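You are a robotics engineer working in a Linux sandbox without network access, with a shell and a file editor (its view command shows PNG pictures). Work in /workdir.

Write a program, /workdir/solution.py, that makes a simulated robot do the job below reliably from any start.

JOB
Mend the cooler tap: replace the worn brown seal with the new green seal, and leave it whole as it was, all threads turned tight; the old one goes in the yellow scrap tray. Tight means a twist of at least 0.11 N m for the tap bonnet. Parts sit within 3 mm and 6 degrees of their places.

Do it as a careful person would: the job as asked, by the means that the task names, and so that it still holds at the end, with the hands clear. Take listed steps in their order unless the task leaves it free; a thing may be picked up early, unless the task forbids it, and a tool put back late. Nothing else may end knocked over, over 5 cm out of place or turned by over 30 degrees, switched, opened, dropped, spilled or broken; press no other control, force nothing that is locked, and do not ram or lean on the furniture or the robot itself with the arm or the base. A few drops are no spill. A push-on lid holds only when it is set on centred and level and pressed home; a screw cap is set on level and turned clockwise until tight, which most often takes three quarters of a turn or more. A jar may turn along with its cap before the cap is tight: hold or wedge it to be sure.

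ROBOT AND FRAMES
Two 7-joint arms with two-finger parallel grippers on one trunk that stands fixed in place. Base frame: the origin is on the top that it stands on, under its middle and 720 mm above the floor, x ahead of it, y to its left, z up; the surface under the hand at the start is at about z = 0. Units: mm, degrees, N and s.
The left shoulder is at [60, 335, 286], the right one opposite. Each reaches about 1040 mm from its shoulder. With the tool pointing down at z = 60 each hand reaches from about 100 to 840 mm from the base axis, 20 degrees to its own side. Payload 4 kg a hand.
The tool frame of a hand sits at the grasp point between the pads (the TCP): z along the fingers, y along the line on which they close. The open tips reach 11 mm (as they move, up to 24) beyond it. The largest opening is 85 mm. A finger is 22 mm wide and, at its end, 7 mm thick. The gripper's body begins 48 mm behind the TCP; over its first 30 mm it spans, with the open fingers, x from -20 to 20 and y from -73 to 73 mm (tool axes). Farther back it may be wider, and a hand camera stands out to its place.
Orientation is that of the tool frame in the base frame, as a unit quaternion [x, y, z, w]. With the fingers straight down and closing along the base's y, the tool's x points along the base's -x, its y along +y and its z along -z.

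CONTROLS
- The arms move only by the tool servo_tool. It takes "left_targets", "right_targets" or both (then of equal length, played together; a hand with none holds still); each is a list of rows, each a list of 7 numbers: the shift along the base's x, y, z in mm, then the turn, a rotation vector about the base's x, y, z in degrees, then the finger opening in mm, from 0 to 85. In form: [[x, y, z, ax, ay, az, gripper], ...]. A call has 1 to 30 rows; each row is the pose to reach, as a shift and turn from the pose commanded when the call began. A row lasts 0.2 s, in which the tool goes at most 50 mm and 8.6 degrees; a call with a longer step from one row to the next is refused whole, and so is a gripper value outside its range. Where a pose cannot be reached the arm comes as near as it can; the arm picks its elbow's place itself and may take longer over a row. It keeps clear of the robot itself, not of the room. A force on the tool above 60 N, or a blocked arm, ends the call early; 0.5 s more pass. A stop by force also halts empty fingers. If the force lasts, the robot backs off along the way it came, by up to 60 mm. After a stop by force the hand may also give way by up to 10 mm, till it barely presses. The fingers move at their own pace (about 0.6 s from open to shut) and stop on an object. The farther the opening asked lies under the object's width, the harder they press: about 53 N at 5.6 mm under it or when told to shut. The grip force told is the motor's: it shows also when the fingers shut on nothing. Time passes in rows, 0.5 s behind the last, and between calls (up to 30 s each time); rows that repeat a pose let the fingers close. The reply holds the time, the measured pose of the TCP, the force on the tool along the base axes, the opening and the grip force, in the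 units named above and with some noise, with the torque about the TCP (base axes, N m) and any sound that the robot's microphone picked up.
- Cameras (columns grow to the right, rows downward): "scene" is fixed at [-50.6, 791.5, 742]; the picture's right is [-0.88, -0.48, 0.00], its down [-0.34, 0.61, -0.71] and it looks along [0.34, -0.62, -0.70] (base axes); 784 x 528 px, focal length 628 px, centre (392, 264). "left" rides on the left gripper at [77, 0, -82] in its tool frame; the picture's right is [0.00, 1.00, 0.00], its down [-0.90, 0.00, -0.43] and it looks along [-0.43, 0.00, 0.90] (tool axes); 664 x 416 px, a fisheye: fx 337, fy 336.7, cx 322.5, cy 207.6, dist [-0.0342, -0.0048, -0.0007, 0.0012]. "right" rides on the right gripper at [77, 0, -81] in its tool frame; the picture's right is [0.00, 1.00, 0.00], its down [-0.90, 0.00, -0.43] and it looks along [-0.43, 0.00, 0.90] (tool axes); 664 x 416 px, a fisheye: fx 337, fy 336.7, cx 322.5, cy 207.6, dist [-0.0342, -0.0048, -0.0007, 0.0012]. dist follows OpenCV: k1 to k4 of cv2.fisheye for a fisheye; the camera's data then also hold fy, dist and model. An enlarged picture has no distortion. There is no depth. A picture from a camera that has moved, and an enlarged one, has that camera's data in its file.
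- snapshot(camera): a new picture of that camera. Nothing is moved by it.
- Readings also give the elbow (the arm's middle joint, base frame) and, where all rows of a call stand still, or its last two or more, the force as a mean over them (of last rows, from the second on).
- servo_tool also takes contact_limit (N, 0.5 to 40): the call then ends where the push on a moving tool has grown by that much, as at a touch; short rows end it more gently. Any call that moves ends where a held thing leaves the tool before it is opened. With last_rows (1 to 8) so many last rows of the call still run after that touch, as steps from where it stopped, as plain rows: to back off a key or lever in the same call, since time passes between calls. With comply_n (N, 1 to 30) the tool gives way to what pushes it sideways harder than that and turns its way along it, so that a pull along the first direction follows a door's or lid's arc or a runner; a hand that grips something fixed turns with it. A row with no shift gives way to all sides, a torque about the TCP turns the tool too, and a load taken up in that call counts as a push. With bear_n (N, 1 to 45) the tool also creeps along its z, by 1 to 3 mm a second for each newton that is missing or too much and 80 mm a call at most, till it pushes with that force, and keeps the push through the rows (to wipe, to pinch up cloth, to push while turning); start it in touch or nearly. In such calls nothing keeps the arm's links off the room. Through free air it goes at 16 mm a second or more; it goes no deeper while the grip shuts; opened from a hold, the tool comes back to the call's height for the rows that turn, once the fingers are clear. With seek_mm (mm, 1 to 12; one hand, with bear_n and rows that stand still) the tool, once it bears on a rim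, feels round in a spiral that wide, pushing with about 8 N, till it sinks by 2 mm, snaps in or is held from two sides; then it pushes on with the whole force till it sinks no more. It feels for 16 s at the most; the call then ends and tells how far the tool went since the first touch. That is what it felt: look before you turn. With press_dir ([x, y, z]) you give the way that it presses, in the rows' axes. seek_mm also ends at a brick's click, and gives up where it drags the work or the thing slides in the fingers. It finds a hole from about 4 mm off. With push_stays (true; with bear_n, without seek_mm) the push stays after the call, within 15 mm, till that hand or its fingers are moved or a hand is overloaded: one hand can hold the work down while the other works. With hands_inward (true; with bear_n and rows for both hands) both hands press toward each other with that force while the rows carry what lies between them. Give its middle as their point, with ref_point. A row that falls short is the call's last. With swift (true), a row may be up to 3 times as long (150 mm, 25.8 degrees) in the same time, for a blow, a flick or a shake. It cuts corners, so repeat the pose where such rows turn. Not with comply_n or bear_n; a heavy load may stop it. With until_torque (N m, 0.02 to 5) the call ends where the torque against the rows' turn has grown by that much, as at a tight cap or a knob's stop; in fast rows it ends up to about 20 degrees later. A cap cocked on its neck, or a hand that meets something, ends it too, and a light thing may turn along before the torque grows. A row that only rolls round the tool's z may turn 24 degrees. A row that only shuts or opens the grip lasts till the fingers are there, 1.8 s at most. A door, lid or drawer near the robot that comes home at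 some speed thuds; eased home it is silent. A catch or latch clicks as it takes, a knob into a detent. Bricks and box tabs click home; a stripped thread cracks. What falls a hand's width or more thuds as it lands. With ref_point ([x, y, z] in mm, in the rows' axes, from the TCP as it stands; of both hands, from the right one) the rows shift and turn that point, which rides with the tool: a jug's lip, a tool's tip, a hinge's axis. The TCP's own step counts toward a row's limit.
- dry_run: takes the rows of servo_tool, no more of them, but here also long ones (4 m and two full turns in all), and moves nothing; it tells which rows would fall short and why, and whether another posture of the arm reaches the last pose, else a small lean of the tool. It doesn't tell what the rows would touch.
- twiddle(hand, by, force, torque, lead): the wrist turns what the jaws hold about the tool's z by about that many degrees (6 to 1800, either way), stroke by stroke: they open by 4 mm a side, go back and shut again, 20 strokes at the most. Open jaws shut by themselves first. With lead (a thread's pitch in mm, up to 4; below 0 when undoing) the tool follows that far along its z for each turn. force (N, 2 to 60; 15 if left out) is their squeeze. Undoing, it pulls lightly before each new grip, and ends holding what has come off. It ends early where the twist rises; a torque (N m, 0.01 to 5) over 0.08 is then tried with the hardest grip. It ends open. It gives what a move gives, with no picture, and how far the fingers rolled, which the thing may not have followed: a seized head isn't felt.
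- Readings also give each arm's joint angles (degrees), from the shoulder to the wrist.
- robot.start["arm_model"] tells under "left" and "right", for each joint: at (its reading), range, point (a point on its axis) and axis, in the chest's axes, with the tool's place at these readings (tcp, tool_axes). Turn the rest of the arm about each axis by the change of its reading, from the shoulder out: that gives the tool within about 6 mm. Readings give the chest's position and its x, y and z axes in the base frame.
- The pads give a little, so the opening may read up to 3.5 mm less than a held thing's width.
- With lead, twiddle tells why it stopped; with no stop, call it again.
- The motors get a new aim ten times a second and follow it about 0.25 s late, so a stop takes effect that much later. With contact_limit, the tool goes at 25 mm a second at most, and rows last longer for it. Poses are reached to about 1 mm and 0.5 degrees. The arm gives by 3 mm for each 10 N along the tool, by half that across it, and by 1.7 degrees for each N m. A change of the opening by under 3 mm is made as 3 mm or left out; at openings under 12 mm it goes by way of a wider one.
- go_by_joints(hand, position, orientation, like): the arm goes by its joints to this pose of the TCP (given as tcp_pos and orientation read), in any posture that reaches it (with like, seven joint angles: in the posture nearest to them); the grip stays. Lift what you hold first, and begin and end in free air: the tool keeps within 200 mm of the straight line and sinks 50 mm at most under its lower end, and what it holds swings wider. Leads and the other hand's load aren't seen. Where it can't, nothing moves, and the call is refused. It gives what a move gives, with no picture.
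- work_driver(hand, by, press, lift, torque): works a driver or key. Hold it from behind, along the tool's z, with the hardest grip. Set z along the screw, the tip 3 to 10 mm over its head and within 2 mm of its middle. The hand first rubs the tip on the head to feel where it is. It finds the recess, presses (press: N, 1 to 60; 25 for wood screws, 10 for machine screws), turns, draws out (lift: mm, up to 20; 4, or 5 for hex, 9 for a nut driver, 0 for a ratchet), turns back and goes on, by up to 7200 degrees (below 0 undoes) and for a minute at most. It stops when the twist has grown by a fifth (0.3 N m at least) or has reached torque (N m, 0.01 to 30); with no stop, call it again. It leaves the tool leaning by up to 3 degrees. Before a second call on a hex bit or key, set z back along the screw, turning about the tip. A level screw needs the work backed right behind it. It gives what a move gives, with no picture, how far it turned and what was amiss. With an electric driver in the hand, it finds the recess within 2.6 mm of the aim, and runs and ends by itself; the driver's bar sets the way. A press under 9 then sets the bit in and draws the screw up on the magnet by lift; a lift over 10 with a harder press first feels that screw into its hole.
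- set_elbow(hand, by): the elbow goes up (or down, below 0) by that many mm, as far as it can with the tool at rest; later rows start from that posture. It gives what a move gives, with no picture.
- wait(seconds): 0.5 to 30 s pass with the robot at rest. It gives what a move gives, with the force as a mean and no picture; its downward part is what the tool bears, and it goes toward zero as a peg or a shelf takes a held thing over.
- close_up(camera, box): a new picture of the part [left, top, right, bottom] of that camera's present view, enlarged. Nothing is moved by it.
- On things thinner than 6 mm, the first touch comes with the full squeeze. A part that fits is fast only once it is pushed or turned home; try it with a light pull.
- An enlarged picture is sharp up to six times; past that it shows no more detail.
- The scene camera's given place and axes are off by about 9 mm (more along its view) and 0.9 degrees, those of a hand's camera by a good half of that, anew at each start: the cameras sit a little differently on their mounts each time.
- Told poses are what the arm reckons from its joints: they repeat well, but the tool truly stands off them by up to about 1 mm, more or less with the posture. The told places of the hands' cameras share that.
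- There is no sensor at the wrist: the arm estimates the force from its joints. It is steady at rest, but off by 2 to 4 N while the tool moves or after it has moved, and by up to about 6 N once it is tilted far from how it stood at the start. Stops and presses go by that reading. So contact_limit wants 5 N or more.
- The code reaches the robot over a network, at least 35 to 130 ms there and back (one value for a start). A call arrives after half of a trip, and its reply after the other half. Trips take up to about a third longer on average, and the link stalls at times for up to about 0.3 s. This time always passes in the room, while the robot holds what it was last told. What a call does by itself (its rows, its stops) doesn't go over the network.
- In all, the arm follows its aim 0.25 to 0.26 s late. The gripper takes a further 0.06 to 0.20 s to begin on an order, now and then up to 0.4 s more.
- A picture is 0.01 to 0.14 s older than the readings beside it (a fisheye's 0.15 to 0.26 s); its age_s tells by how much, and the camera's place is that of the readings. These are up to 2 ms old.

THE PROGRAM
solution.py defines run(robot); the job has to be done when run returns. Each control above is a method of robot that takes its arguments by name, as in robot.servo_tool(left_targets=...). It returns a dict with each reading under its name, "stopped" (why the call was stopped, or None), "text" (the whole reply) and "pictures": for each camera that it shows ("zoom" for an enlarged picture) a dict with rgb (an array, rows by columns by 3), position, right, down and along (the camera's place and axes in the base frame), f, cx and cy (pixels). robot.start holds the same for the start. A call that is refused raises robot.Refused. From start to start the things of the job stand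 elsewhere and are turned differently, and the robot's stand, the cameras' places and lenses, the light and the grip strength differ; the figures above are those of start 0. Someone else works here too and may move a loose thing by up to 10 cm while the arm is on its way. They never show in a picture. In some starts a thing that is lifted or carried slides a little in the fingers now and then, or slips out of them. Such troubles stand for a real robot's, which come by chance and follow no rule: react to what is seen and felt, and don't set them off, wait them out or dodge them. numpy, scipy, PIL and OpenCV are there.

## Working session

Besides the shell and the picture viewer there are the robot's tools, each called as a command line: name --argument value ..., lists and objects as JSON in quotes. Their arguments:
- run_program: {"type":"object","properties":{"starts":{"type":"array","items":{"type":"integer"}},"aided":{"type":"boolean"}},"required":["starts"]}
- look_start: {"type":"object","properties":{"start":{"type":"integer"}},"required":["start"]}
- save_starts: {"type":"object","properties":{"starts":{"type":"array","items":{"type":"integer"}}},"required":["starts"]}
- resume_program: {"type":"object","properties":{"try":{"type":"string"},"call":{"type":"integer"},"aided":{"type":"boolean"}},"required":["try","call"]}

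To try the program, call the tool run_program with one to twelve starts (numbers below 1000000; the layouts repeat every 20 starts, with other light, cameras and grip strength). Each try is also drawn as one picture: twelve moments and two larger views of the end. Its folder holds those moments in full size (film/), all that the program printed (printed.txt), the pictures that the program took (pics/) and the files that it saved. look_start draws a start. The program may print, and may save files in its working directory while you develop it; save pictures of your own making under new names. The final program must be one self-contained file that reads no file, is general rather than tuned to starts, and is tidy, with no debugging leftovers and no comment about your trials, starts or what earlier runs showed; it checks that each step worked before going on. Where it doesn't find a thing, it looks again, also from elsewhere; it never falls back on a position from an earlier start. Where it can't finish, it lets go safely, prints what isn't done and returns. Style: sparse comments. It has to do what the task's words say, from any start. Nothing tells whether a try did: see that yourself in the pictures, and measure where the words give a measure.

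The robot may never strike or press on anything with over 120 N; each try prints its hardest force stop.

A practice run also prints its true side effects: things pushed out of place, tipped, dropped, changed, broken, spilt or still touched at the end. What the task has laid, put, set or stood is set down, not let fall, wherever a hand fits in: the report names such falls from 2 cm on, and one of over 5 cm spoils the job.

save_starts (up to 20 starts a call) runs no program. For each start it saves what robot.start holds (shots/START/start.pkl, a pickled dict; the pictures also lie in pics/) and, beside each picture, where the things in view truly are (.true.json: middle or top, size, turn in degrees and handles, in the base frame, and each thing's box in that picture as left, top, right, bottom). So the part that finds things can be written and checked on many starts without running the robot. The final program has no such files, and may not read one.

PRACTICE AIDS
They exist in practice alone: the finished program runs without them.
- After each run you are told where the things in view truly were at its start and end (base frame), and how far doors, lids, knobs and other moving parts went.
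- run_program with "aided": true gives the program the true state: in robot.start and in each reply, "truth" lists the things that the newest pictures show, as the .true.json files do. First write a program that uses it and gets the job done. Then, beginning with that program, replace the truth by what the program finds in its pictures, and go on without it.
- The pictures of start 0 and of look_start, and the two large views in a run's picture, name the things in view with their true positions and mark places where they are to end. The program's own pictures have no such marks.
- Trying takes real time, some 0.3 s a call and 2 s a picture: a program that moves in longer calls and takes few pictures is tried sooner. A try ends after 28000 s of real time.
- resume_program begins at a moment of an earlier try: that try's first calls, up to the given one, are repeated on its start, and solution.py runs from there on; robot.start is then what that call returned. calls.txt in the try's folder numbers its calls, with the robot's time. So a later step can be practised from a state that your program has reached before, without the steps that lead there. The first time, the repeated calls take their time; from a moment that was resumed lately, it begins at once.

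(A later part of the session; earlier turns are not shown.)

```bash
cd /workdir && for n in 1 2 7 9 11 12 14 15 16 17 19; do echo == $n; grep -E "press_paddle" runs/017_start$n/trace.txt | grep -E "nudge/press|lower|/insert" | tail -3| cut -c1-170; grep -E "snap" runs/017_start$n/printed.txt | cut -c1-60 ; done; for n in 1 11 15 7 2; do echo == $n; grep -B2 -A3 -m1 "nudge/screw_on" runs/017_start$n/trace.txt | sed 's/j\[[^]]*\]//; s/pad[^/]*\/[0-9]* //; s/wor.*\/[0-9]* //' | cut -c1-260 ; done
```

```text
== 1
#354 t564 nudge/press_paddle servo_tool right [188.6, 0.2, 114.4] F[-0.3, -3.1, 5.1] T[0.43, 0.21, 0.06] w20.0 j[ 69  23   1 120  -1  37 -66] | pad[167.0, 0.0, 98.0]/0 bo
#355 t567 nudge/press_paddle servo_tool right [188.6, -0.2, 110.7] F[-5.3, -6.9, 35.8] T[-0.19, -0.06, 0.18] w20.0 j[ 70  23   2 120  -1  36 -66] | pad[167.0, 0.0, 97.0]/
[  567 #355] servo_tool {'contact_limit': 40} right [188.6, 
== 2
#310 t499 nudge/press_paddle servo_tool right [350.1, -61.8, 113.5] F[-1.9, -0.1, 1.9] T[0.08, -0.23, 0.09] w20.0 j[ 27  29 -21 112  15  42  33] | pad[349.0, -83.0, 97.0]
[  499 #310] servo_tool {'contact_limit': 30} right [350.1, 
== 7
#435 t695 nudge/press_paddle servo_tool left [237.9, -350.4, 113.9] F[-2.4, 8.0, 23.5] T[0.4, 0.01, 0.08] w20.0 j[ 78  67  14  29 -14  85 -72] | pad[217.0, -350.0, 98.0]/
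#436 t698 nudge/press_paddle servo_tool left [238.0, -349.9, 110.7] F[-5.0, 16.7, 43.3] T[0.78, -0.13, 0.22] w20.0 j[ 78  67  14  28 -13  85 -73] | pad[217.0, -350.0, 97.
[  698 #436] servo_tool {'contact_limit': 40} left [238.0, -
== 9
#366 t559 nudge/press_paddle servo_tool left [188.9, 0.2, 110.3] F[1.8, 0.5, 0.8] T[-0.37, 0.28, 0.1] w20.0 j[ 75  23   9 120  -5  37 -63] | pad[167.0, 0.0, 97.0]/0 bon[1
[  559 #366] servo_tool {'contact_limit': 30} left [188.9, 0
== 11
#303 t505 nudge/press_paddle servo_tool right [349.9, -61.3, 110.5] F[-0.6, -0.2, 2.6] T[0.12, -0.1, 0.08] w20.0 j[ 25  30 -24 112  18  42  31] | pad[349.0, -83.0, 97.0]/
[  505 #303] servo_tool {'contact_limit': 30} right [349.9, 
== 12
#314 t513 nudge/press_paddle servo_tool right [350.8, -62.4, 113.1] F[-2.6, -1.6, 0.0] T[-0.07, -0.03, 0.16] w19.8 j[ 29  28 -18 112  13  42  35] | pad[350.0, -83.0, 97.0
[  513 #314] servo_tool {'contact_limit': 30} right [350.8, 
== 14
#393 t662 nudge/press_paddle servo_tool right [237.6, 301.5, 114.0] F[-0.9, -8.5, 24.5] T[-0.2, 0.21, -0.14] w20.0 j[ 79  57  14  51 -12  73 -68] | pad[217.0, 301.0, 98.0
#394 t665 nudge/press_paddle servo_tool right [237.7, 300.8, 111.6] F[-4.6, -19.2, 46.5] T[-0.8, 0.35, -0.08] w20.0 j[ 79  57  14  50 -12  73 -68] | pad[217.0, 300.0, 97.
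[  665 #394] servo_tool {'contact_limit': 40} right [237.7, 
== 15
#459 t786 nudge/press_paddle servo_tool right [288.7, 300.8, 113.9] F[-1.3, -10.5, 26.0] T[-0.42, 0.72, -0.25] w20.0 j[ 64  62 -18  43  17  78 104] | pad[267.0, 300.0, 98
#460 t789 nudge/press_paddle servo_tool right [288.9, 300.1, 110.8] F[-3.5, -21.0, 46.2] T[-0.69, 0.98, -0.15] w20.0 j[ 64  61 -18  43  17  77 104] | pad[267.0, 299.0, 97
[  789 #460] servo_tool {'contact_limit': 40} right [288.9, 
== 16
#338 t510 nudge/press_paddle servo_tool right [350.3, -61.5, 113.9] F[-1.2, -1.7, 1.7] T[0.18, 0.09, -0.03] w19.9 j[ 22  30 -29 112  21  44  28] | pad[350.0, -83.0, 98.0]
#339 t513 nudge/press_paddle servo_tool right [349.9, -61.4, 110.5] F[-7.0, -7.2, 35.9] T[0.03, 0.33, 0.08] w19.9 j[ 22  31 -29 112  21  43  28] | pad[350.0, -83.0, 97.0]
[  513 #339] servo_tool {'contact_limit': 40} right [349.9, 
== 17
#347 t560 nudge/press_paddle servo_tool left [188.5, -0.3, 110.7] F[0.1, 0.1, 1.3] T[-0.02, 0.08, -0.16] w20.0 j[ 76  23  10 120  -6  37 -63] | pad[167.0, 0.0, 97.0]/0 bo
[  560 #347] servo_tool {'contact_limit': 30} left [188.5, -
== 19
#351 t561 nudge/press_paddle servo_tool right [287.5, 299.7, 113.0] F[-4.4, -10.1, 23.1] T[-0.02, -0.05, -0.03] w20.0 j[ 74  60  12  45 -10  76 -66] | pad[267.0, 301.0, 9
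[  561 #351] servo_tool {'contact_limit': 30} right [287.5, 
== 1
#270 t399 go/lower servo_tool right [188.6, -1.1, 88.2] F[0.0, -0.7, 0.9] T[0.03, -0.04, 0.23] w37.5  | bon[188.0, 0.0, 78.0]/0 spr[188.0, 1.0, 70.0]/0 stopped in row 23 (right hand): the force on the tool change
#271 t416 insert/g servo_tool right [188.7, -0.8, 88.3] F[-3.9, 0.0, 7.0] T[0.53, 0.27, 0.09] w37.5  | bon[188.0, 0.0, 78.0]/0 spr[188.0, 1.0, 70.0]/0 
#272 t420 nudge/screw_on servo_tool right [188.7, 0.2, 87.2] F[-5.4, 3.5, 6.0] T[0.17, -0.01, 0.15] w37.5  | bon[188.0, 0.0, 77.0]/0 spr[188.0, 1.0, 70.0]/0 
#273 t422 nudge/grip servo_tool right [188.7, 0.2, 87.2] F[0.0, -2.0, 1.6] T[0.25, -0.05, 0.16] w61.6  | bon[188.0, 0.0, 77.0]/0 spr[188.0, 1.0, 70.0]/0 
#274 t423 nudge/grip servo_tool right [188.6, 0.3, 87.2] F[0.0, -2.0, 1.7] T[0.24, -0.05, 0.16] w54.5  | bon[188.0, 0.0, 77.0]/0 spr[188.0, 1.0, 70.0]/0 
#275 t426 nudge/regrip servo_tool right [191.0, -3.2, 85.8] F[0.3, 0.0, 1.4] T[-0.02, -0.09, 0.07] w54.7  | bon[188.0, 0.0, 77.0]/0 spr[188.0, 1.0, 70.0]/0 
== 11
#231 t354 go/lower servo_tool right [349.7, -62.2, 91.1] F[0.2, -0.2, 1.8] T[0.23, 0.06, 0.24] w38.7  | bon[350.0, -62.0, 78.0]/0 spr[350.0, -62.0, 70.0]/0 stopped in row 22 (right hand): the force on the tool change
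#232 t371 insert/g servo_tool right [349.5, -62.4, 90.6] F[2.8, 4.9, 5.6] T[0.13, 0.3, 0.17] w38.7  | bon[350.0, -62.0, 78.0]/0 spr[350.0, -62.0, 70.0]/0 
#233 t375 nudge/screw_on servo_tool right [349.4, -62.0, 89.5] F[3.8, 4.4, 6.2] T[0.32, 0.22, 0.18] w38.7  | bon[350.0, -62.0, 77.0]/0 spr[350.0, -62.0, 70.0]/0 
#234 t376 nudge/grip servo_tool right [349.4, -62.0, 89.4] F[0.5, -1.2, 0.2] T[0.2, 0.16, 0.15] w61.6  | bon[350.0, -62.0, 77.0]/0 spr[350.0, -62.0, 70.0]/0 
#235 t377 nudge/grip servo_tool right [349.5, -61.9, 89.4] F[0.5, -1.2, 0.2] T[0.2, 0.15, 0.16] w53.6  | bon[350.0, -62.0, 77.0]/0 spr[350.0, -62.0, 70.0]/0 
#236 t381 nudge/regrip servo_tool right [347.4, -65.5, 86.1] F[-1.1, -0.5, 0.7] T[0.13, -0.01, -0.08] w53.6  | bon[350.0, -62.0, 77.0]/0 spr[350.0, -62.0, 70.0]/0 
== 15
#238 t375 go/lower servo_tool right [289.6, 299.6, 94.2] F[2.2, 0.2, 1.5] T[-0.01, 0.33, -0.16] w37.6  | bon[289.0, 299.0, 81.0]/0 spr[290.0, 301.0, 70.0]/0 stopped in row 22 (right hand): the force on the tool change
#239 t385 insert/g servo_tool right [288.4, 300.9, 91.2] F[0.8, -1.6, 1.6] T[0.18, 0.05, -0.12] w37.6  | bon[288.0, 300.0, 78.0]/0 spr[290.0, 301.0, 70.0]/0 stopped in row 5 (right hand): it sank and bears again, or i
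#240 t389 nudge/screw_on servo_tool right [288.9, 299.6, 90.1] F[-0.3, -2.7, 5.0] T[-0.32, 0.26, -0.15] w37.6  | bon[288.0, 300.0, 77.0]/0 spr[290.0, 301.0, 70.0]/0 
#241 t390 nudge/grip servo_tool right [288.9, 299.6, 90.1] F[1.0, 1.4, 0.2] T[-0.33, 0.28, -0.2] w60.5  | bon[288.0, 300.0, 77.0]/0 spr[290.0, 301.0, 70.0]/0 
#242 t392 nudge/grip servo_tool right [288.9, 299.5, 90.0] F[1.1, 1.3, 0.1] T[-0.31, 0.3, -0.16] w54.4  | bon[288.0, 300.0, 77.0]/0 spr[290.0, 301.0, 70.0]/0 
#243 t396 nudge/regrip servo_tool right [288.6, 300.7, 86.7] F[0.4, -0.4, -1.3] T[-0.01, 0.33, -0.25] w54.4  | bon[288.0, 300.0, 77.0]/0 spr[290.0, 301.0, 70.0]/0 
== 7
#329 t501 go/lower servo_tool left [237.9, -349.8, 91.7] F[-0.3, -0.7, 1.8] T[0.22, -0.17, 0.04] w38.4  | bon[238.0, -350.0, 78.0]/0 spr[238.0, -351.0, 70.0]/0 stopped in row 23 (left hand): the force on the tool changed
#330 t518 insert/g servo_tool left [237.8, -349.6, 91.2] F[-0.7, -7.3, 6.3] T[0.28, 0.07, -0.18] w38.0  | bon[238.0, -350.0, 78.0]/0 spr[238.0, -351.0, 70.0]/0 
#331 t520 nudge/screw_on servo_tool left [238.0, -349.5, 90.8] F[0.7, -1.4, 1.2] T[0.29, 0.12, -0.07] w38.0  | bon[238.0, -350.0, 78.0]/0 spr[238.0, -351.0, 70.0]/0 stopped in row 6 (left hand): the torque grew by the amount 
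#332 t521 nudge/grip servo_tool left [237.9, -349.4, 90.7] F[-0.1, -0.3, 0.8] T[0.25, 0.0, -0.04] w62.0  | bon[238.0, -350.0, 78.0]/0 spr[238.0, -351.0, 70.0]/0 
#333 t522 nudge/grip servo_tool left [237.9, -349.5, 90.7] F[-0.1, -0.4, 1.1] T[0.28, 0.0, -0.03] w54.0  | bon[238.0, -350.0, 78.0]/0 spr[238.0, -351.0, 70.0]/0 
#334 t525 nudge/regrip servo_tool left [237.2, -350.4, 90.9] F[0.5, 0.3, 1.1] T[0.06, -0.01, -0.14] w54.0  | bon[238.0, -350.0, 78.0]/0 spr[238.0, -351.0, 70.0]/0 
== 2
#241 t355 go/lower servo_tool right [350.1, -63.5, 95.0] F[0.2, 0.5, 0.6] T[-0.03, 0.1, 0.09] w38.1  | bon[350.0, -64.0, 81.0]/0 spr[351.0, -63.0, 70.0]/1 stopped in row 21 (right hand): the force on the tool change
#242 t373 insert/g servo_tool right [350.3, -61.5, 92.0] F[0.4, 0.5, 6.0] T[0.24, 0.08, -0.03] w38.1  | bon[350.0, -62.0, 78.0]/0 spr[350.0, -61.0, 70.0]/0 
#243 t377 nudge/screw_on servo_tool right [350.0, -62.3, 90.8] F[1.9, 2.2, 6.0] T[-0.25, 0.01, 0.0] w38.1  | bon[350.0, -62.0, 77.0]/0 spr[350.0, -61.0, 70.0]/0 
#244 t379 nudge/grip servo_tool right [349.9, -62.3, 90.7] F[-0.2, 2.1, 0.5] T[-0.22, -0.05, 0.02] w61.6  | bon[350.0, -62.0, 77.0]/0 spr[350.0, -61.0, 70.0]/0 
#245 t380 nudge/grip servo_tool right [350.0, -62.3, 90.7] F[-0.3, 2.2, 0.5] T[-0.23, -0.06, 0.02] w53.6  | bon[350.0, -62.0, 77.0]/0 spr[350.0, -61.0, 70.0]/0 
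#246 t384 nudge/regrip servo_tool right [349.8, -62.6, 89.5] F[1.8, 0.3, 0.4] T[-0.04, 0.25, -0.04] w53.6  | bon[350.0, -62.0, 77.0]/0 spr[350.0, -61.0, 70.0]/0 
```

```bash
cd /workdir && ls && wc -l src/*.py && cat build.py && cat src/drop.py
```

```text
__pycache__
build.py
core.py
ed.py
ex
m0.png
m1.png
mont.py
pics
runs
sh.sh
shots
solution.py
src
src_014
src_017
start0
summ.py
   68 src/10_base.py
  156 src/20_shapes.py
  168 src/30_view.py
   95 src/40_fit.py
  217 src/50_arm.py
  251 src/60_room.py
  709 src/70_job.py
   88 src/dev.py
    1 src/drop.py
   37 src/exp1.py
 1790 total
import glob,sys
parts=[open(f).read().strip('\n') for f in sorted(glob.glob('/workdir/src/[0-9]*.py'))]
open('/workdir/core.py','w').write('\n\n\n'.join(parts)+'\n')
if len(sys.argv)>1:
    extra=[] if sys.argv[1]=='final' else [open(f'/workdir/src/{n}.py').read() for n in sys.argv[1:]]
    open('/workdir/solution.py','w').write('\n\n\n'.join(parts+extra)+'\n')
D.drop, D.salt, D.most = 0.45, 1, 3
```

```bash
cd /workdir && cat src/10_base.py src/20_shapes.py src/30_view.py src/40_fit.py
```

```text
"""Mend the cooler tap: strip it, swap the worn seal for the new one and build it up again."""
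import functools
import itertools

import cv2
import numpy as np
from scipy.optimize import least_squares
from scipy.sparse.csgraph import dijkstra
from scipy.spatial.transform import Rotation

UP = np.array([0.0, 0.0, 1.0])


class Trouble(Exception):
    """A step did not work and may be tried again."""


class Dropped(Trouble):
    """The held part left the fingers."""


class GiveUp(Exception):
    """The job cannot be finished."""


def wrap(angle):
    return (angle + 180) % 360 - 180


def turn(vector):
    return Rotation.from_rotvec(vector, degrees=True).as_matrix()


def heading(vector):
    return np.degrees(np.arctan2(vector[..., 1], vector[..., 0]))


def direction(angle):
    return np.array([np.cos(np.radians(angle)), np.sin(np.radians(angle)), 0.0])


def length(vector):
    return np.linalg.norm(vector, axis=-1)


def unit(vector):
    return vector / (length(vector)[..., None] + 1e-9)


def angle_between(a, b):
    return np.degrees(np.arccos(np.clip((unit(a) * unit(b)).sum(-1), -1, 1)))


def at_height(point, z):
    return np.array([point[0], point[1], z], float)


def apart(a, b):
    return length(np.asarray(a)[..., :2] - np.asarray(b)[..., :2])


def cheapest(items, costs):
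    """The items whose cost is finite, the cheapest first."""
    return [items[i] for i in np.argsort(costs) if np.isfinite(costs[i])]


def grid(*axes):
    return np.stack(np.meshgrid(*axes, indexing="ij"), -1).astype(float)
# ---------------------------------------------------------------- shapes

BOX_EDGES = [(np.roll([1.0, 0, 0], k), np.roll([0.0, a, b], k)) for k in range(3) for a in (-1, 1) for b in (-1, 1)]


class Shape:
    """Drums (radius, z0, z1) on the z axis, boxes (low, high) and the rings (radius, z) that show as edges."""

    def __init__(self, drums=(), boxes=(), rings=None, rounding=0.0):
        self.drums, self.rounding = list(drums), rounding
        self.boxes = [np.array(box, float) for box in boxes]
        self.rings = [(r, z) for r, *ends in self.drums for z in ends] if rings is None else list(rings)
        corners = [box[pick, (0, 1, 2)] for box in self.boxes for pick in itertools.product((0, 1), repeat=3)]
        self.hull = np.array(corners + [r * direction(a) + z * UP for r, z in self.rings for a in range(0, 360, 30)])

    def distance(self, points):
        radial = np.hypot(points[..., 0], points[..., 1])
        gaps = [np.stack([radial - r, np.abs(points[..., 2] - (z0 + z1) / 2) - (z1 - z0) / 2], -1)
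                for r, z0, z1 in self.drums]
        gaps += [np.abs(points - (low + high) / 2) - (high - low) / 2 for low, high in self.boxes]
        return np.min([length(np.maximum(g, 0)) + np.minimum(g.max(-1), 0) for g in gaps], 0)

    def crosses(self, points, eye, shrink=0.25):
        """Which sight lines from the points to the eye pass through the shape."""
        ray = eye - points
        ray = np.where(np.abs(ray) < 1e-6, 1e-6, ray)
        hit = np.zeros(points.shape[:-1], bool)
        inset = shrink + 0.3 * self.rounding
        for low, high in self.boxes:
            a, b = (low + inset - points) / ray, (high - inset - points) / ray
            hit |= np.maximum(np.minimum(a, b).max(-1), 0) < np.minimum(np.maximum(a, b).min(-1), 1)
        square = (ray[..., :2] ** 2).sum(-1)
        middle = -(points[..., :2] * ray[..., :2]).sum(-1) / square
        for r, z0, z1 in self.drums:
            half = middle ** 2 - ((points[..., :2] ** 2).sum(-1) - (r - shrink) ** 2) / square
            half = np.sqrt(np.maximum(half, 0))
            a, b = (z0 + shrink - points[..., 2]) / ray[..., 2], (z1 - shrink - points[..., 2]) / ray[..., 2]
            enter = np.maximum(np.maximum(np.minimum(a, b), middle - half), 0)
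            hit |= enter < np.minimum(np.minimum(np.maximum(a, b), middle + half), 1)
        return hit

    def edges(self, eye, spacing):
        """Points and tangents of the edges that the eye can see."""
        points, tangents, lines = [], [], []
        for r, z in self.rings:
            angle = np.linspace(0, 2 * np.pi, max(8, int(2 * np.pi * r / spacing)), endpoint=False)
            points.append(np.stack([r * np.cos(angle), r * np.sin(angle), np.full_like(angle, z)], -1))
            tangents.append(np.stack([-np.sin(angle), np.cos(angle), 0 * angle], -1))
        for r, z0, z1 in self.drums:
            if length(eye[:2]) > r:
                for side in (-1, 1):
                    limb = r * direction(heading(eye) + side * np.degrees(np.arccos(r / length(eye[:2]))))
                    lines.append((limb + z0 * UP, limb + z1 * UP))
        for low, high in self.boxes:
            half = (high - low) / 2 - self.rounding
            for along, outward in BOX_EDGES:
                middle = (low + high) / 2 + outward * half
                if self.rounding:
                    facing = (outward * (eye - middle))[outward != 0]
                    if facing[0] * facing[1] > 0:
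                        continue
                    normal = unit(np.cross(along, eye - middle))
                    middle = middle + self.rounding * normal * np.sign(normal @ outward)
                lines.append((middle - along * half, middle + along * half))
        for a, b in lines:
            count = max(1, int(length(b - a) / spacing))
            points.append(a + np.outer((np.arange(count) + 0.5) / count, b - a))
            tangents.append(np.tile(unit(b - a), (count, 1)))
        points, tangents = np.vstack(points), np.vstack(tangents)
        seen = ~self.crosses(points, eye)
        return points[seen], tangents[seen]


class Body:
    """A shape at a place; the margin is the room that the hand leaves round it."""

    def __init__(self, shape, p, R=np.eye(3), margin=1.2):
        self.shape, self.p, self.R, self.margin = shape, np.array(p, float), R, margin

    def local(self, points):
        return (points - self.p) @ self.R

    def world(self, points):
        return np.asarray(points, float) @ self.R.T + self.p

    def distance(self, points):
        return self.shape.distance(self.local(points)) - self.margin

    @property
    def bottom(self):
        return self.world(self.shape.hull)[:, 2].min()

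    @property
    def top(self):
        return self.world(self.shape.hull)[:, 2].max()

    @property
    def upright(self):
        return self.R[2, 2] > 0.97

    @property
    def lying(self):
        return int(abs(self.R[2, 2]) < 0.7)

    def hides(self, points, eye, shrink=0.25):
        return self.shape.crosses(self.local(points), self.local(eye), shrink)


SEAL = Shape(drums=[(10.5, 0, 18), (3.6, 18, 58.5), (2.2, 58.5, 61)])
SPRING = Shape(drums=[(7.5, 0, 24)], rings=[(r, z) for r in (5.25, 7.5) for z in (0, 24)])
STEM = Shape(drums=[(3.6, 25, 58.5), (2.2, 58.5, 61)], rings=[(2.2, 61)])
BONNET = Shape(drums=[(19.5, 0, 27), (18.8, 27, 34)], rings=[(16, 0), (19.4, 0.8), (18.6, 33), (4.2, 34.3)])
PADDLE = Shape(drums=[(10, 0.2, 19.1)], rounding=1.8,
               boxes=[[(4, -7.8, 4), (21.6, 7.8, 17.5)], [(20.7, -14.6, 0), (51.5, 14.6, 11)]])
TRAY = Shape(boxes=[[(-60, -45, 0), (60, 45, 4)], [(-60, -45, 0), (-56, 45, 25)], [(56, -45, 0), (60, 45, 25)],
                    [(-60, -45, 0), (60, -41, 25)], [(-60, 41, 0), (60, 45, 25)]])
STAND = Shape(drums=[(15.5, 10, 64)],
              boxes=[[(-70, -60, 0), (50, 60, 4)], [(-54, -30, 0), (-47, 30, 64)], [(-50, -8, 26), (0, 8, 43)]])
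HEAD = Shape(drums=[(19.5, 52.3, 79.3), (18.8, 79.3, 86.3), (10, 87.2, 106.1)], rounding=1.8,
             rings=[(19.4, 53.1), (18.6, 85.3), (10, 87.2), (10, 106.1)], boxes=[box + 87 * UP for box in PADDLE.boxes])
RIM = Shape(drums=[(15.5, 56, 64)], rings=[(11.25, 64), (15.5, 64)])
SHEET = Shape(boxes=[[(-30, -210, 0), (0, 210, 297)]])
SHEET_PROP = Shape(boxes=[[(-195, -210, 0), (-130, 210, 265)], [(-130, -210, 0), (-70, 210, 135)]])
SHEET_LEAN = 26.5
WALL = Shape(boxes=[[(-600, -2000, 0), (0, 2000, 2000)]])
BINS = Shape(boxes=[[(-600, 430, 0), (120, 800, 92)], [(-600, -800, 0), (120, -430, 92)]])
COLUMN = Shape(drums=[(52, 0, 250), (72, 210, 350)])
UPRIGHT_ARM = Shape(drums=[(85, 250, 800)])
MAST = Shape(drums=[(50, 0, 110)], boxes=[[(-130, -35, 60), (55, 35, 150)], [(-200, -45, 150), (25, 45, 900)]])


def finger_tip(width):
    """How far the pads reach beyond the tool point at this opening."""
    return np.interp(width, [0, 20, 40, 60, 85], [23.5, 23.5, 22, 18.5, 11])


def hand_shape(width):
    """What the hand hides from its own camera."""
    tip, half = finger_tip(width), width / 2
    boxes = [[(-20, -73, -78), (20, 73, -45)]]
    for side in (-1, 1):
        for x, near, far, end in ((11, 0, 7.5, tip), (10, 5, 15, tip - 4), (15, 5, 24, tip - 22), (20, -4, 36, tip - 38)):
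            boxes.append(np.sort([(-x, side * (half + near), -50), (x, side * (half + far), end)], 0))
    return Shape(boxes=boxes)


def hand_balls(width):
    """Balls (x, y, z, radius) in the tool's axes that cover the hand, its camera and the wrist."""
    tip, half = finger_tip(width), width / 2
    balls = [(0, 0, -z, 46) for z in range(95, 320, 40)] + [(80, 0, -93, 32), (50, 0, -110, 25)]
    for side in (-1, 1):
        balls += [(45, side * 20, -165, 32), (0, side * (48 + width / 9), -68, 19), (0, side * (half + 17), tip - 50, 15)]
        for x in (-1, 1):
            balls += [(7.5 * x, side * (half + 3.5), tip - 3.5, 3.5), (5 * x, side * (half + 7), tip - 14, 6.5),
                      (3 * x, side * (half + 9), tip - 30, 10), (10 * x, side * (half + 6), tip - 50, 10)]
    return np.array(balls, float)
# ---------------------------------------------------------------- pictures

HUES = {"blue": (200, 245, 0.4), "green": (105, 170, 0.35), "yellow": (34, 60, 0.65), "brown": (12, 50, 0.36)}


class View:
    """One picture with its camera; the mount is a correction (shift, turn) of the told place."""

    def __init__(self, picture, mount=np.zeros(6), grey=None, hand=None):
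        self.rgb = picture["rgb"].astype(np.float32) + 3
        self.told_p = np.array(picture["position"], float)
        axes = np.array([picture["right"], picture["down"], picture["along"]], float)
        self.told_R = Rotation.from_matrix(axes.T).as_matrix()
        self.focal = np.array([picture["f"], picture.get("fy", picture["f"])], float)
        self.centre = np.array([picture["cx"], picture["cy"]], float) - 0.5
        self.dist = picture["dist"] if picture.get("model") == "fisheye" else None
        self.size = np.array(self.rgb.shape[1::-1])
        self.hand = hand
        self.fields = {}
        self.mount(mount)
        self.grey = self.table_colour() if grey is None else grey

    def mount(self, mount):
        self.p = self.told_p + self.told_R @ mount[:3]
        self.R = self.told_R @ turn(mount[3:])

    def stretch(self, angle):
        return 1 + angle ** 2 * np.polyval(self.dist[::-1], angle ** 2)

    def project(self, points):
        v = (points - self.p) @ self.R
        if self.dist is None:
            return v[..., :2] / np.maximum(v[..., 2:], 1e-3) * self.focal + self.centre
        radial = np.hypot(v[..., 0], v[..., 1]) + 1e-9
        angle = np.minimum(np.arctan2(radial, v[..., 2]), 1.5)
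        return v[..., :2] * (angle * self.stretch(angle) / radial)[..., None] * self.focal + self.centre

    def hit(self, pixels, z=0.0):
        """Where the pixels' rays meet the level z."""
        m = (pixels - self.centre) / self.focal
        if self.dist is not None:
            angle = radial = length(m) + 1e-9
            for _ in range(6):
                angle = radial / self.stretch(angle)
            m = m * (np.tan(angle) / radial)[..., None]
        ray = np.concatenate([m, np.ones_like(m[..., :1])], -1) @ self.R.T
        return self.p + ray * ((z - self.p[2]) / np.minimum(ray[..., 2], -1e-3))[..., None]

    def shows(self, points):
        pixels = self.project(points)
        inside = ((pixels > 1) & (pixels < self.size - 2)).all(-1)
        return inside if self.hand is None else inside & ~self.hand.hides(points, self.p, -1.0)

    def sample(self, image, points):
        """The image's values at points laid out in rows and columns; 0 outside it."""
        pixels = np.clip(self.project(points), -9, 9999).astype(np.float32)
        return cv2.remap(image.astype(np.float32, copy=False), pixels, None, cv2.INTER_LINEAR)

    def table_colour(self):
        """The commonest dark grey on the level of the table."""
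        points = grid(np.arange(0, 700, 6), np.arange(-600, 600, 6), [0])[:, :, 0]
        colours = self.sample(cv2.blur(self.rgb, (3, 3)), points)[self.shows(points)]
        colours = colours[(colours.min(1) > 0.6 * colours.max(1)) & (colours.min(1) > 20)]
        if len(colours) < 50:
            return np.full(3, 100, np.float32)
        level = np.log(colours.mean(1))
        steps = np.arange(3.5, 5.1, 0.05)
        peak = steps[np.argmax([(np.abs(level - step) < 0.15).sum() for step in steps])]
        return np.median(colours[np.argsort(np.abs(level - peak))[:len(level) // 4]], 0)

    def hsv(self):
        return cv2.split(cv2.cvtColor(cv2.GaussianBlur(self.rgb, (0, 0), 0.8) / self.grey, cv2.COLOR_RGB2HSV))

    def mask(self, colour):
        hue, saturation, value = self.hsv
        if colour == "white":
            return (saturation < 0.3) & (value > 1.45)
        if colour == "steel":
            return ~self.mask("table")
        if colour == "table":
            level = cv2.GaussianBlur(np.log(value), (0, 0), 0.8)
            slope = np.hypot(*np.gradient(level))
            return (saturation < 0.12) & (value > 0.55) & (value < 1.5) & (slope < 0.03)
        low, high, least = HUES[colour]
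        return (hue > low) & (hue < high) & (saturation > least) & (value > 0.3)

    def blobs(self, colour, z, smallest, largest):
        """Middles of the patches of a colour whose area on the level z suits."""
        mask = cv2.morphologyEx(self.mask(colour).astype(np.uint8), cv2.MORPH_CLOSE, np.ones((3, 3)))
        found = []
        for contour in cv2.findContours(mask, cv2.RETR_LIST, cv2.CHAIN_APPROX_NONE)[0]:
            moments = cv2.moments(self.hit(contour[:, 0].astype(float), z)[:, :2].astype(np.float32))
            if len(contour) > 8 and smallest < moments["m00"] < largest:
                found.append(np.array([moments["m10"] / moments["m00"], moments["m01"] / moments["m00"], z]))
        return found

    def table_round(self, point, inner, outer):
        """The share of a ring round the point that shows bare table."""
        ring = np.array([[at_height(point, 0) + r * direction(a) for a in range(0, 360, 10)]
                         for r in np.linspace(inner, outer, 4)])
        seen = self.shows(ring)
        return self.sample(self.mask("table"), ring)[seen].sum() / max(seen.sum(), 40)

    def edge_field(self, pixels):
        """Edge strength and doubled edge direction at a scale of so many pixels."""
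        sigma = 2 ** (round(2 * np.log2(max(0.45 * pixels, 0.7))) / 2)
        if sigma not in self.fields:
            image = cv2.GaussianBlur(np.log(self.rgb + 8), (0, 0), sigma) * (2.5 * sigma)
            image = image - 0.6 * image.mean(2, keepdims=True)
            dx, dy = cv2.Sobel(image, -1, 1, 0) / 8, cv2.Sobel(image, -1, 0, 1) / 8
            xx, yy, xy = (dx * dx).sum(2), (dy * dy).sum(2), (dx * dy).sum(2)
            strength = np.sqrt(xx + yy) + 1e-6
            field = np.dstack([xx - yy, 2 * xy]) / (strength * (strength + 0.08))[..., None]
            self.fields[sigma] = cv2.GaussianBlur(field, (0, 0), 0.8 * sigma)
        return self.fields[sigma]


def spot_colour(views, colour, z, areas, ring):
    """Places of coloured things that stand on the bare table, the likeliest first."""
    found = [(view.table_round(point, *ring), point) for view in views for point in view.blobs(colour, z, *areas)]
    places = []
    for share, point in sorted(found, key=lambda item: -item[0]):
        if share > 0.25 and length(point) < 1200 and all(apart(point, other) > 45 for other in places):
            places.append(point)
    return places


def find_leaflet(views, tap):
    """The standing leaflet, from its printed face and its edges against the table."""
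    slope = np.array([-np.sin(np.radians(SHEET_LEAN)), 0, np.cos(np.radians(SHEET_LEAN))])
    side = np.array([0, 1.0, 0])
    along, rise = np.linspace(-200, 200, 14), np.linspace(10, 230, 7)
    face = np.array([y * side + h * slope for y in along[::2] for h in rise[1::2]])
    inside = np.array([y * side + 5 * slope for y in along] + [s * 205 * side + h * slope for s in (-1, 1) for h in rise])
    outward = np.array([[1.0, 0, 0]] * len(along) + [s * side for s in (-1, 1) for _ in rise])
    images = []
    for view in views:
        white = view.mask("white").astype(np.uint8)
        paper = cv2.morphologyEx(white, cv2.MORPH_CLOSE, np.ones((11, 11)))
        ink = np.minimum(cv2.blur((paper - white).astype(np.float32), (41, 41)) * 15, 1)
        images.append((view, paper.astype(np.float32), ink, view.mask("table").astype(np.float32)))

    def score(places, gap):
        R = turn(places[:, 2:] * UP)
        feet = places * [1, 1, 0]

        def put(points):
            return np.einsum("nij,kj->nki", R, points) + feet[:, None]

        total = 0
        for view, paper, ink, table in images:
            edge = view.sample(paper, put(inside - outward * gap / 2)) * view.sample(table, put(inside + outward * (gap + 12)))
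            total = total + edge.mean(1) * (0.2 + view.sample(ink, put(face)).mean(1))
        return total

    offsets = grid(np.arange(60, 400, 15), np.arange(-240, 241, 20), np.arange(0, 360, 5)).reshape(-1, 3)
    feet = tap - np.einsum("nij,nj->ni", turn(offsets[:, 2:] * UP), offsets * [1, 1, 0])
    places = np.c_[feet[:, :2], offsets[:, 2]]
    best = places[np.argmax(np.concatenate([score(part, 14) for part in np.array_split(places, 4)]))]
    for step in (6, 2):
        places = best + grid(*[np.arange(-4, 5)] * 3).reshape(-1, 3) * [step, step, step / 4]
        scores = score(places, step)
        best = places[scores >= 0.98 * scores.max()].mean(0)
    if scores.max() < 0.15:
        return []
    foot, R = at_height(best, 0), turn(best[2] * UP)
    return [Body(SHEET, foot, R @ turn([0, -SHEET_LEAN, 0]), 16.0), Body(SHEET_PROP, foot, R, 16.0)]
# ---------------------------------------------------------------- measuring

LEVEL = ((1.0, 0, 0), (0, 1.0, 0))


def match(views, body, shifts, step, others=()):
    """How well the pictures' edges follow the body's, for each of the shifts."""
    total, count = np.zeros(len(shifts)), 0.0
    for view in views:
        points, tangents = body.shape.edges(body.local(view.p), max(1.0, 1.2 * step))
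        points, tangents = body.world(points), tangents @ body.R.T
        seen = view.shows(points)
        for other in others:
            seen &= ~other.hides(points, view.p)
        count += max(seen.sum(), 0.6 * len(seen))
        if seen.any():
            points, tangents = points[seen], tangents[seen]
            run = unit(view.project(points + 0.1 * tangents) - view.project(points))
            normal = np.stack([run[:, 1] ** 2 - run[:, 0] ** 2, -2 * run[:, 0] * run[:, 1]], -1)
            field = view.edge_field(max(step, 0.5) * view.focal[0] / length(body.p - view.p))
            total += (view.sample(field, points + shifts[:, None]) * normal).sum((1, 2))
    return total / count


def fit(views, guesses, reach, slides=LEVEL, spins=(), others=()):
    """The pose near one of the guesses whose outline suits the pictures best, and how well."""
    def best_shift(body, step, cells):
        shifts = grid(*[np.arange(-cells, cells + 1) * step] * len(slides)).reshape(-1, len(slides)) @ np.array(slides)
        scores = match(views, body, shifts, step, others)
        return scores.max(), Body(body.shape, body.p + shifts[np.argmax(scores)], body.R)

    def refine(body):
        for step in (0.67 * wide, 1.0, 0.5, 0.25, 0.12):
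            score, body = best_shift(body, step, 2)
            for axis in spins:
                turned = [Body(body.shape, body.p, turn(np.array(axis) * k * step * 1.6) @ body.R) for k in (-2, -1, 0, 1, 2)]
                score, body = max((best_shift(one, step, 2) for one in turned), key=lambda item: item[0])
        return score, body

    wide = max(1.5, reach / 10)
    coarse = sorted((best_shift(guess, wide, int(np.ceil(reach / wide))) for guess in guesses), key=lambda item: -item[0])
    score, body = max((refine(body) for _, body in coarse[:4]), key=lambda item: item[0])
    return body, score


def table_texture(view, points):
    """The table's grain seen from above, and where it is the bare table's."""
    image = np.log(view.sample(view.rgb, points) + 1)
    level = image.mean(2)
    smooth = cv2.GaussianBlur(level, (0, 0), 1.2)
    grain = smooth - cv2.GaussianBlur(level, (0, 0), 4)
    usual = np.log(view.grey + 1)
    tint = cv2.GaussianBlur(image - level[..., None], (0, 0), 2) - (usual - usual.mean())
    bare = (np.abs(smooth - usual.mean()) < 0.6) & (np.abs(grain) < 0.09) & (length(tint) < 0.12)
    return grain, cv2.erode(bare.astype(np.uint8), np.ones((45, 45)), borderValue=0) > 0


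def peak_offset(before, at, after):
    return 0.5 * (before - after) / min(before - 2 * at + after, -1e-6)


def calibrate(views, centre):
    """The camera mount that makes the table's grain agree between views; None if it does not."""
    points = grid(np.arange(-200, 200), np.arange(-200, 200), [0])[:, :, 0] + at_height(centre, 0)
    mount, half = np.zeros(6), 18
    for reach in (24, 4):
        for view in views:
            view.mount(mount)
        textures = [table_texture(view, points) for view in views]
        pairs, wide = [], half + reach
        for (first, (grain, bare)), (second, (other, other_bare)) in itertools.combinations(zip(views, textures), 2):
            here, there = [], []
            for i, j in itertools.product(range(wide, 400 - wide, 20), repeat=2):
                if bare[i, j] and other_bare[i, j]:
                    fits = cv2.matchTemplate(other[i - wide:i + wide + 1, j - wide:j + wide + 1],
                                             grain[i - half:i + half + 1, j - half:j + half + 1], cv2.TM_CCOEFF_NORMED)
                    a, b = np.unravel_index(np.argmax(fits), fits.shape)
                    if fits[a, b] > 0.6 and 0 < a < 2 * reach and 0 < b < 2 * reach:
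                        here.append(points[i, j])
                        there.append(points[i, j] + [a - reach + peak_offset(*fits[a - 1:a + 2, b]),
                                                     b - reach + peak_offset(*fits[a, b - 1:b + 2]), 0])
            if here:
                seen = first.project(np.array(here)), second.project(np.array(there))
                pairs += [(first, second, *seen), (second, first, *seen[::-1])]

        def misfit(trial):
            for view in views:
                view.mount(trial)
            errors = [(second.project(first.hit(a)) - b).ravel() for first, second, a, b in pairs]
            return np.concatenate(errors + [trial * [0.1, 0.1, 0.1, 1, 1, 1]])

        result = least_squares(misfit, mount, loss="soft_l1", f_scale=0.3)
        mount = result.x
    errors = misfit(mount)
    return mount if len(errors) > 400 and np.median(np.abs(errors)) < 0.6 else None
```

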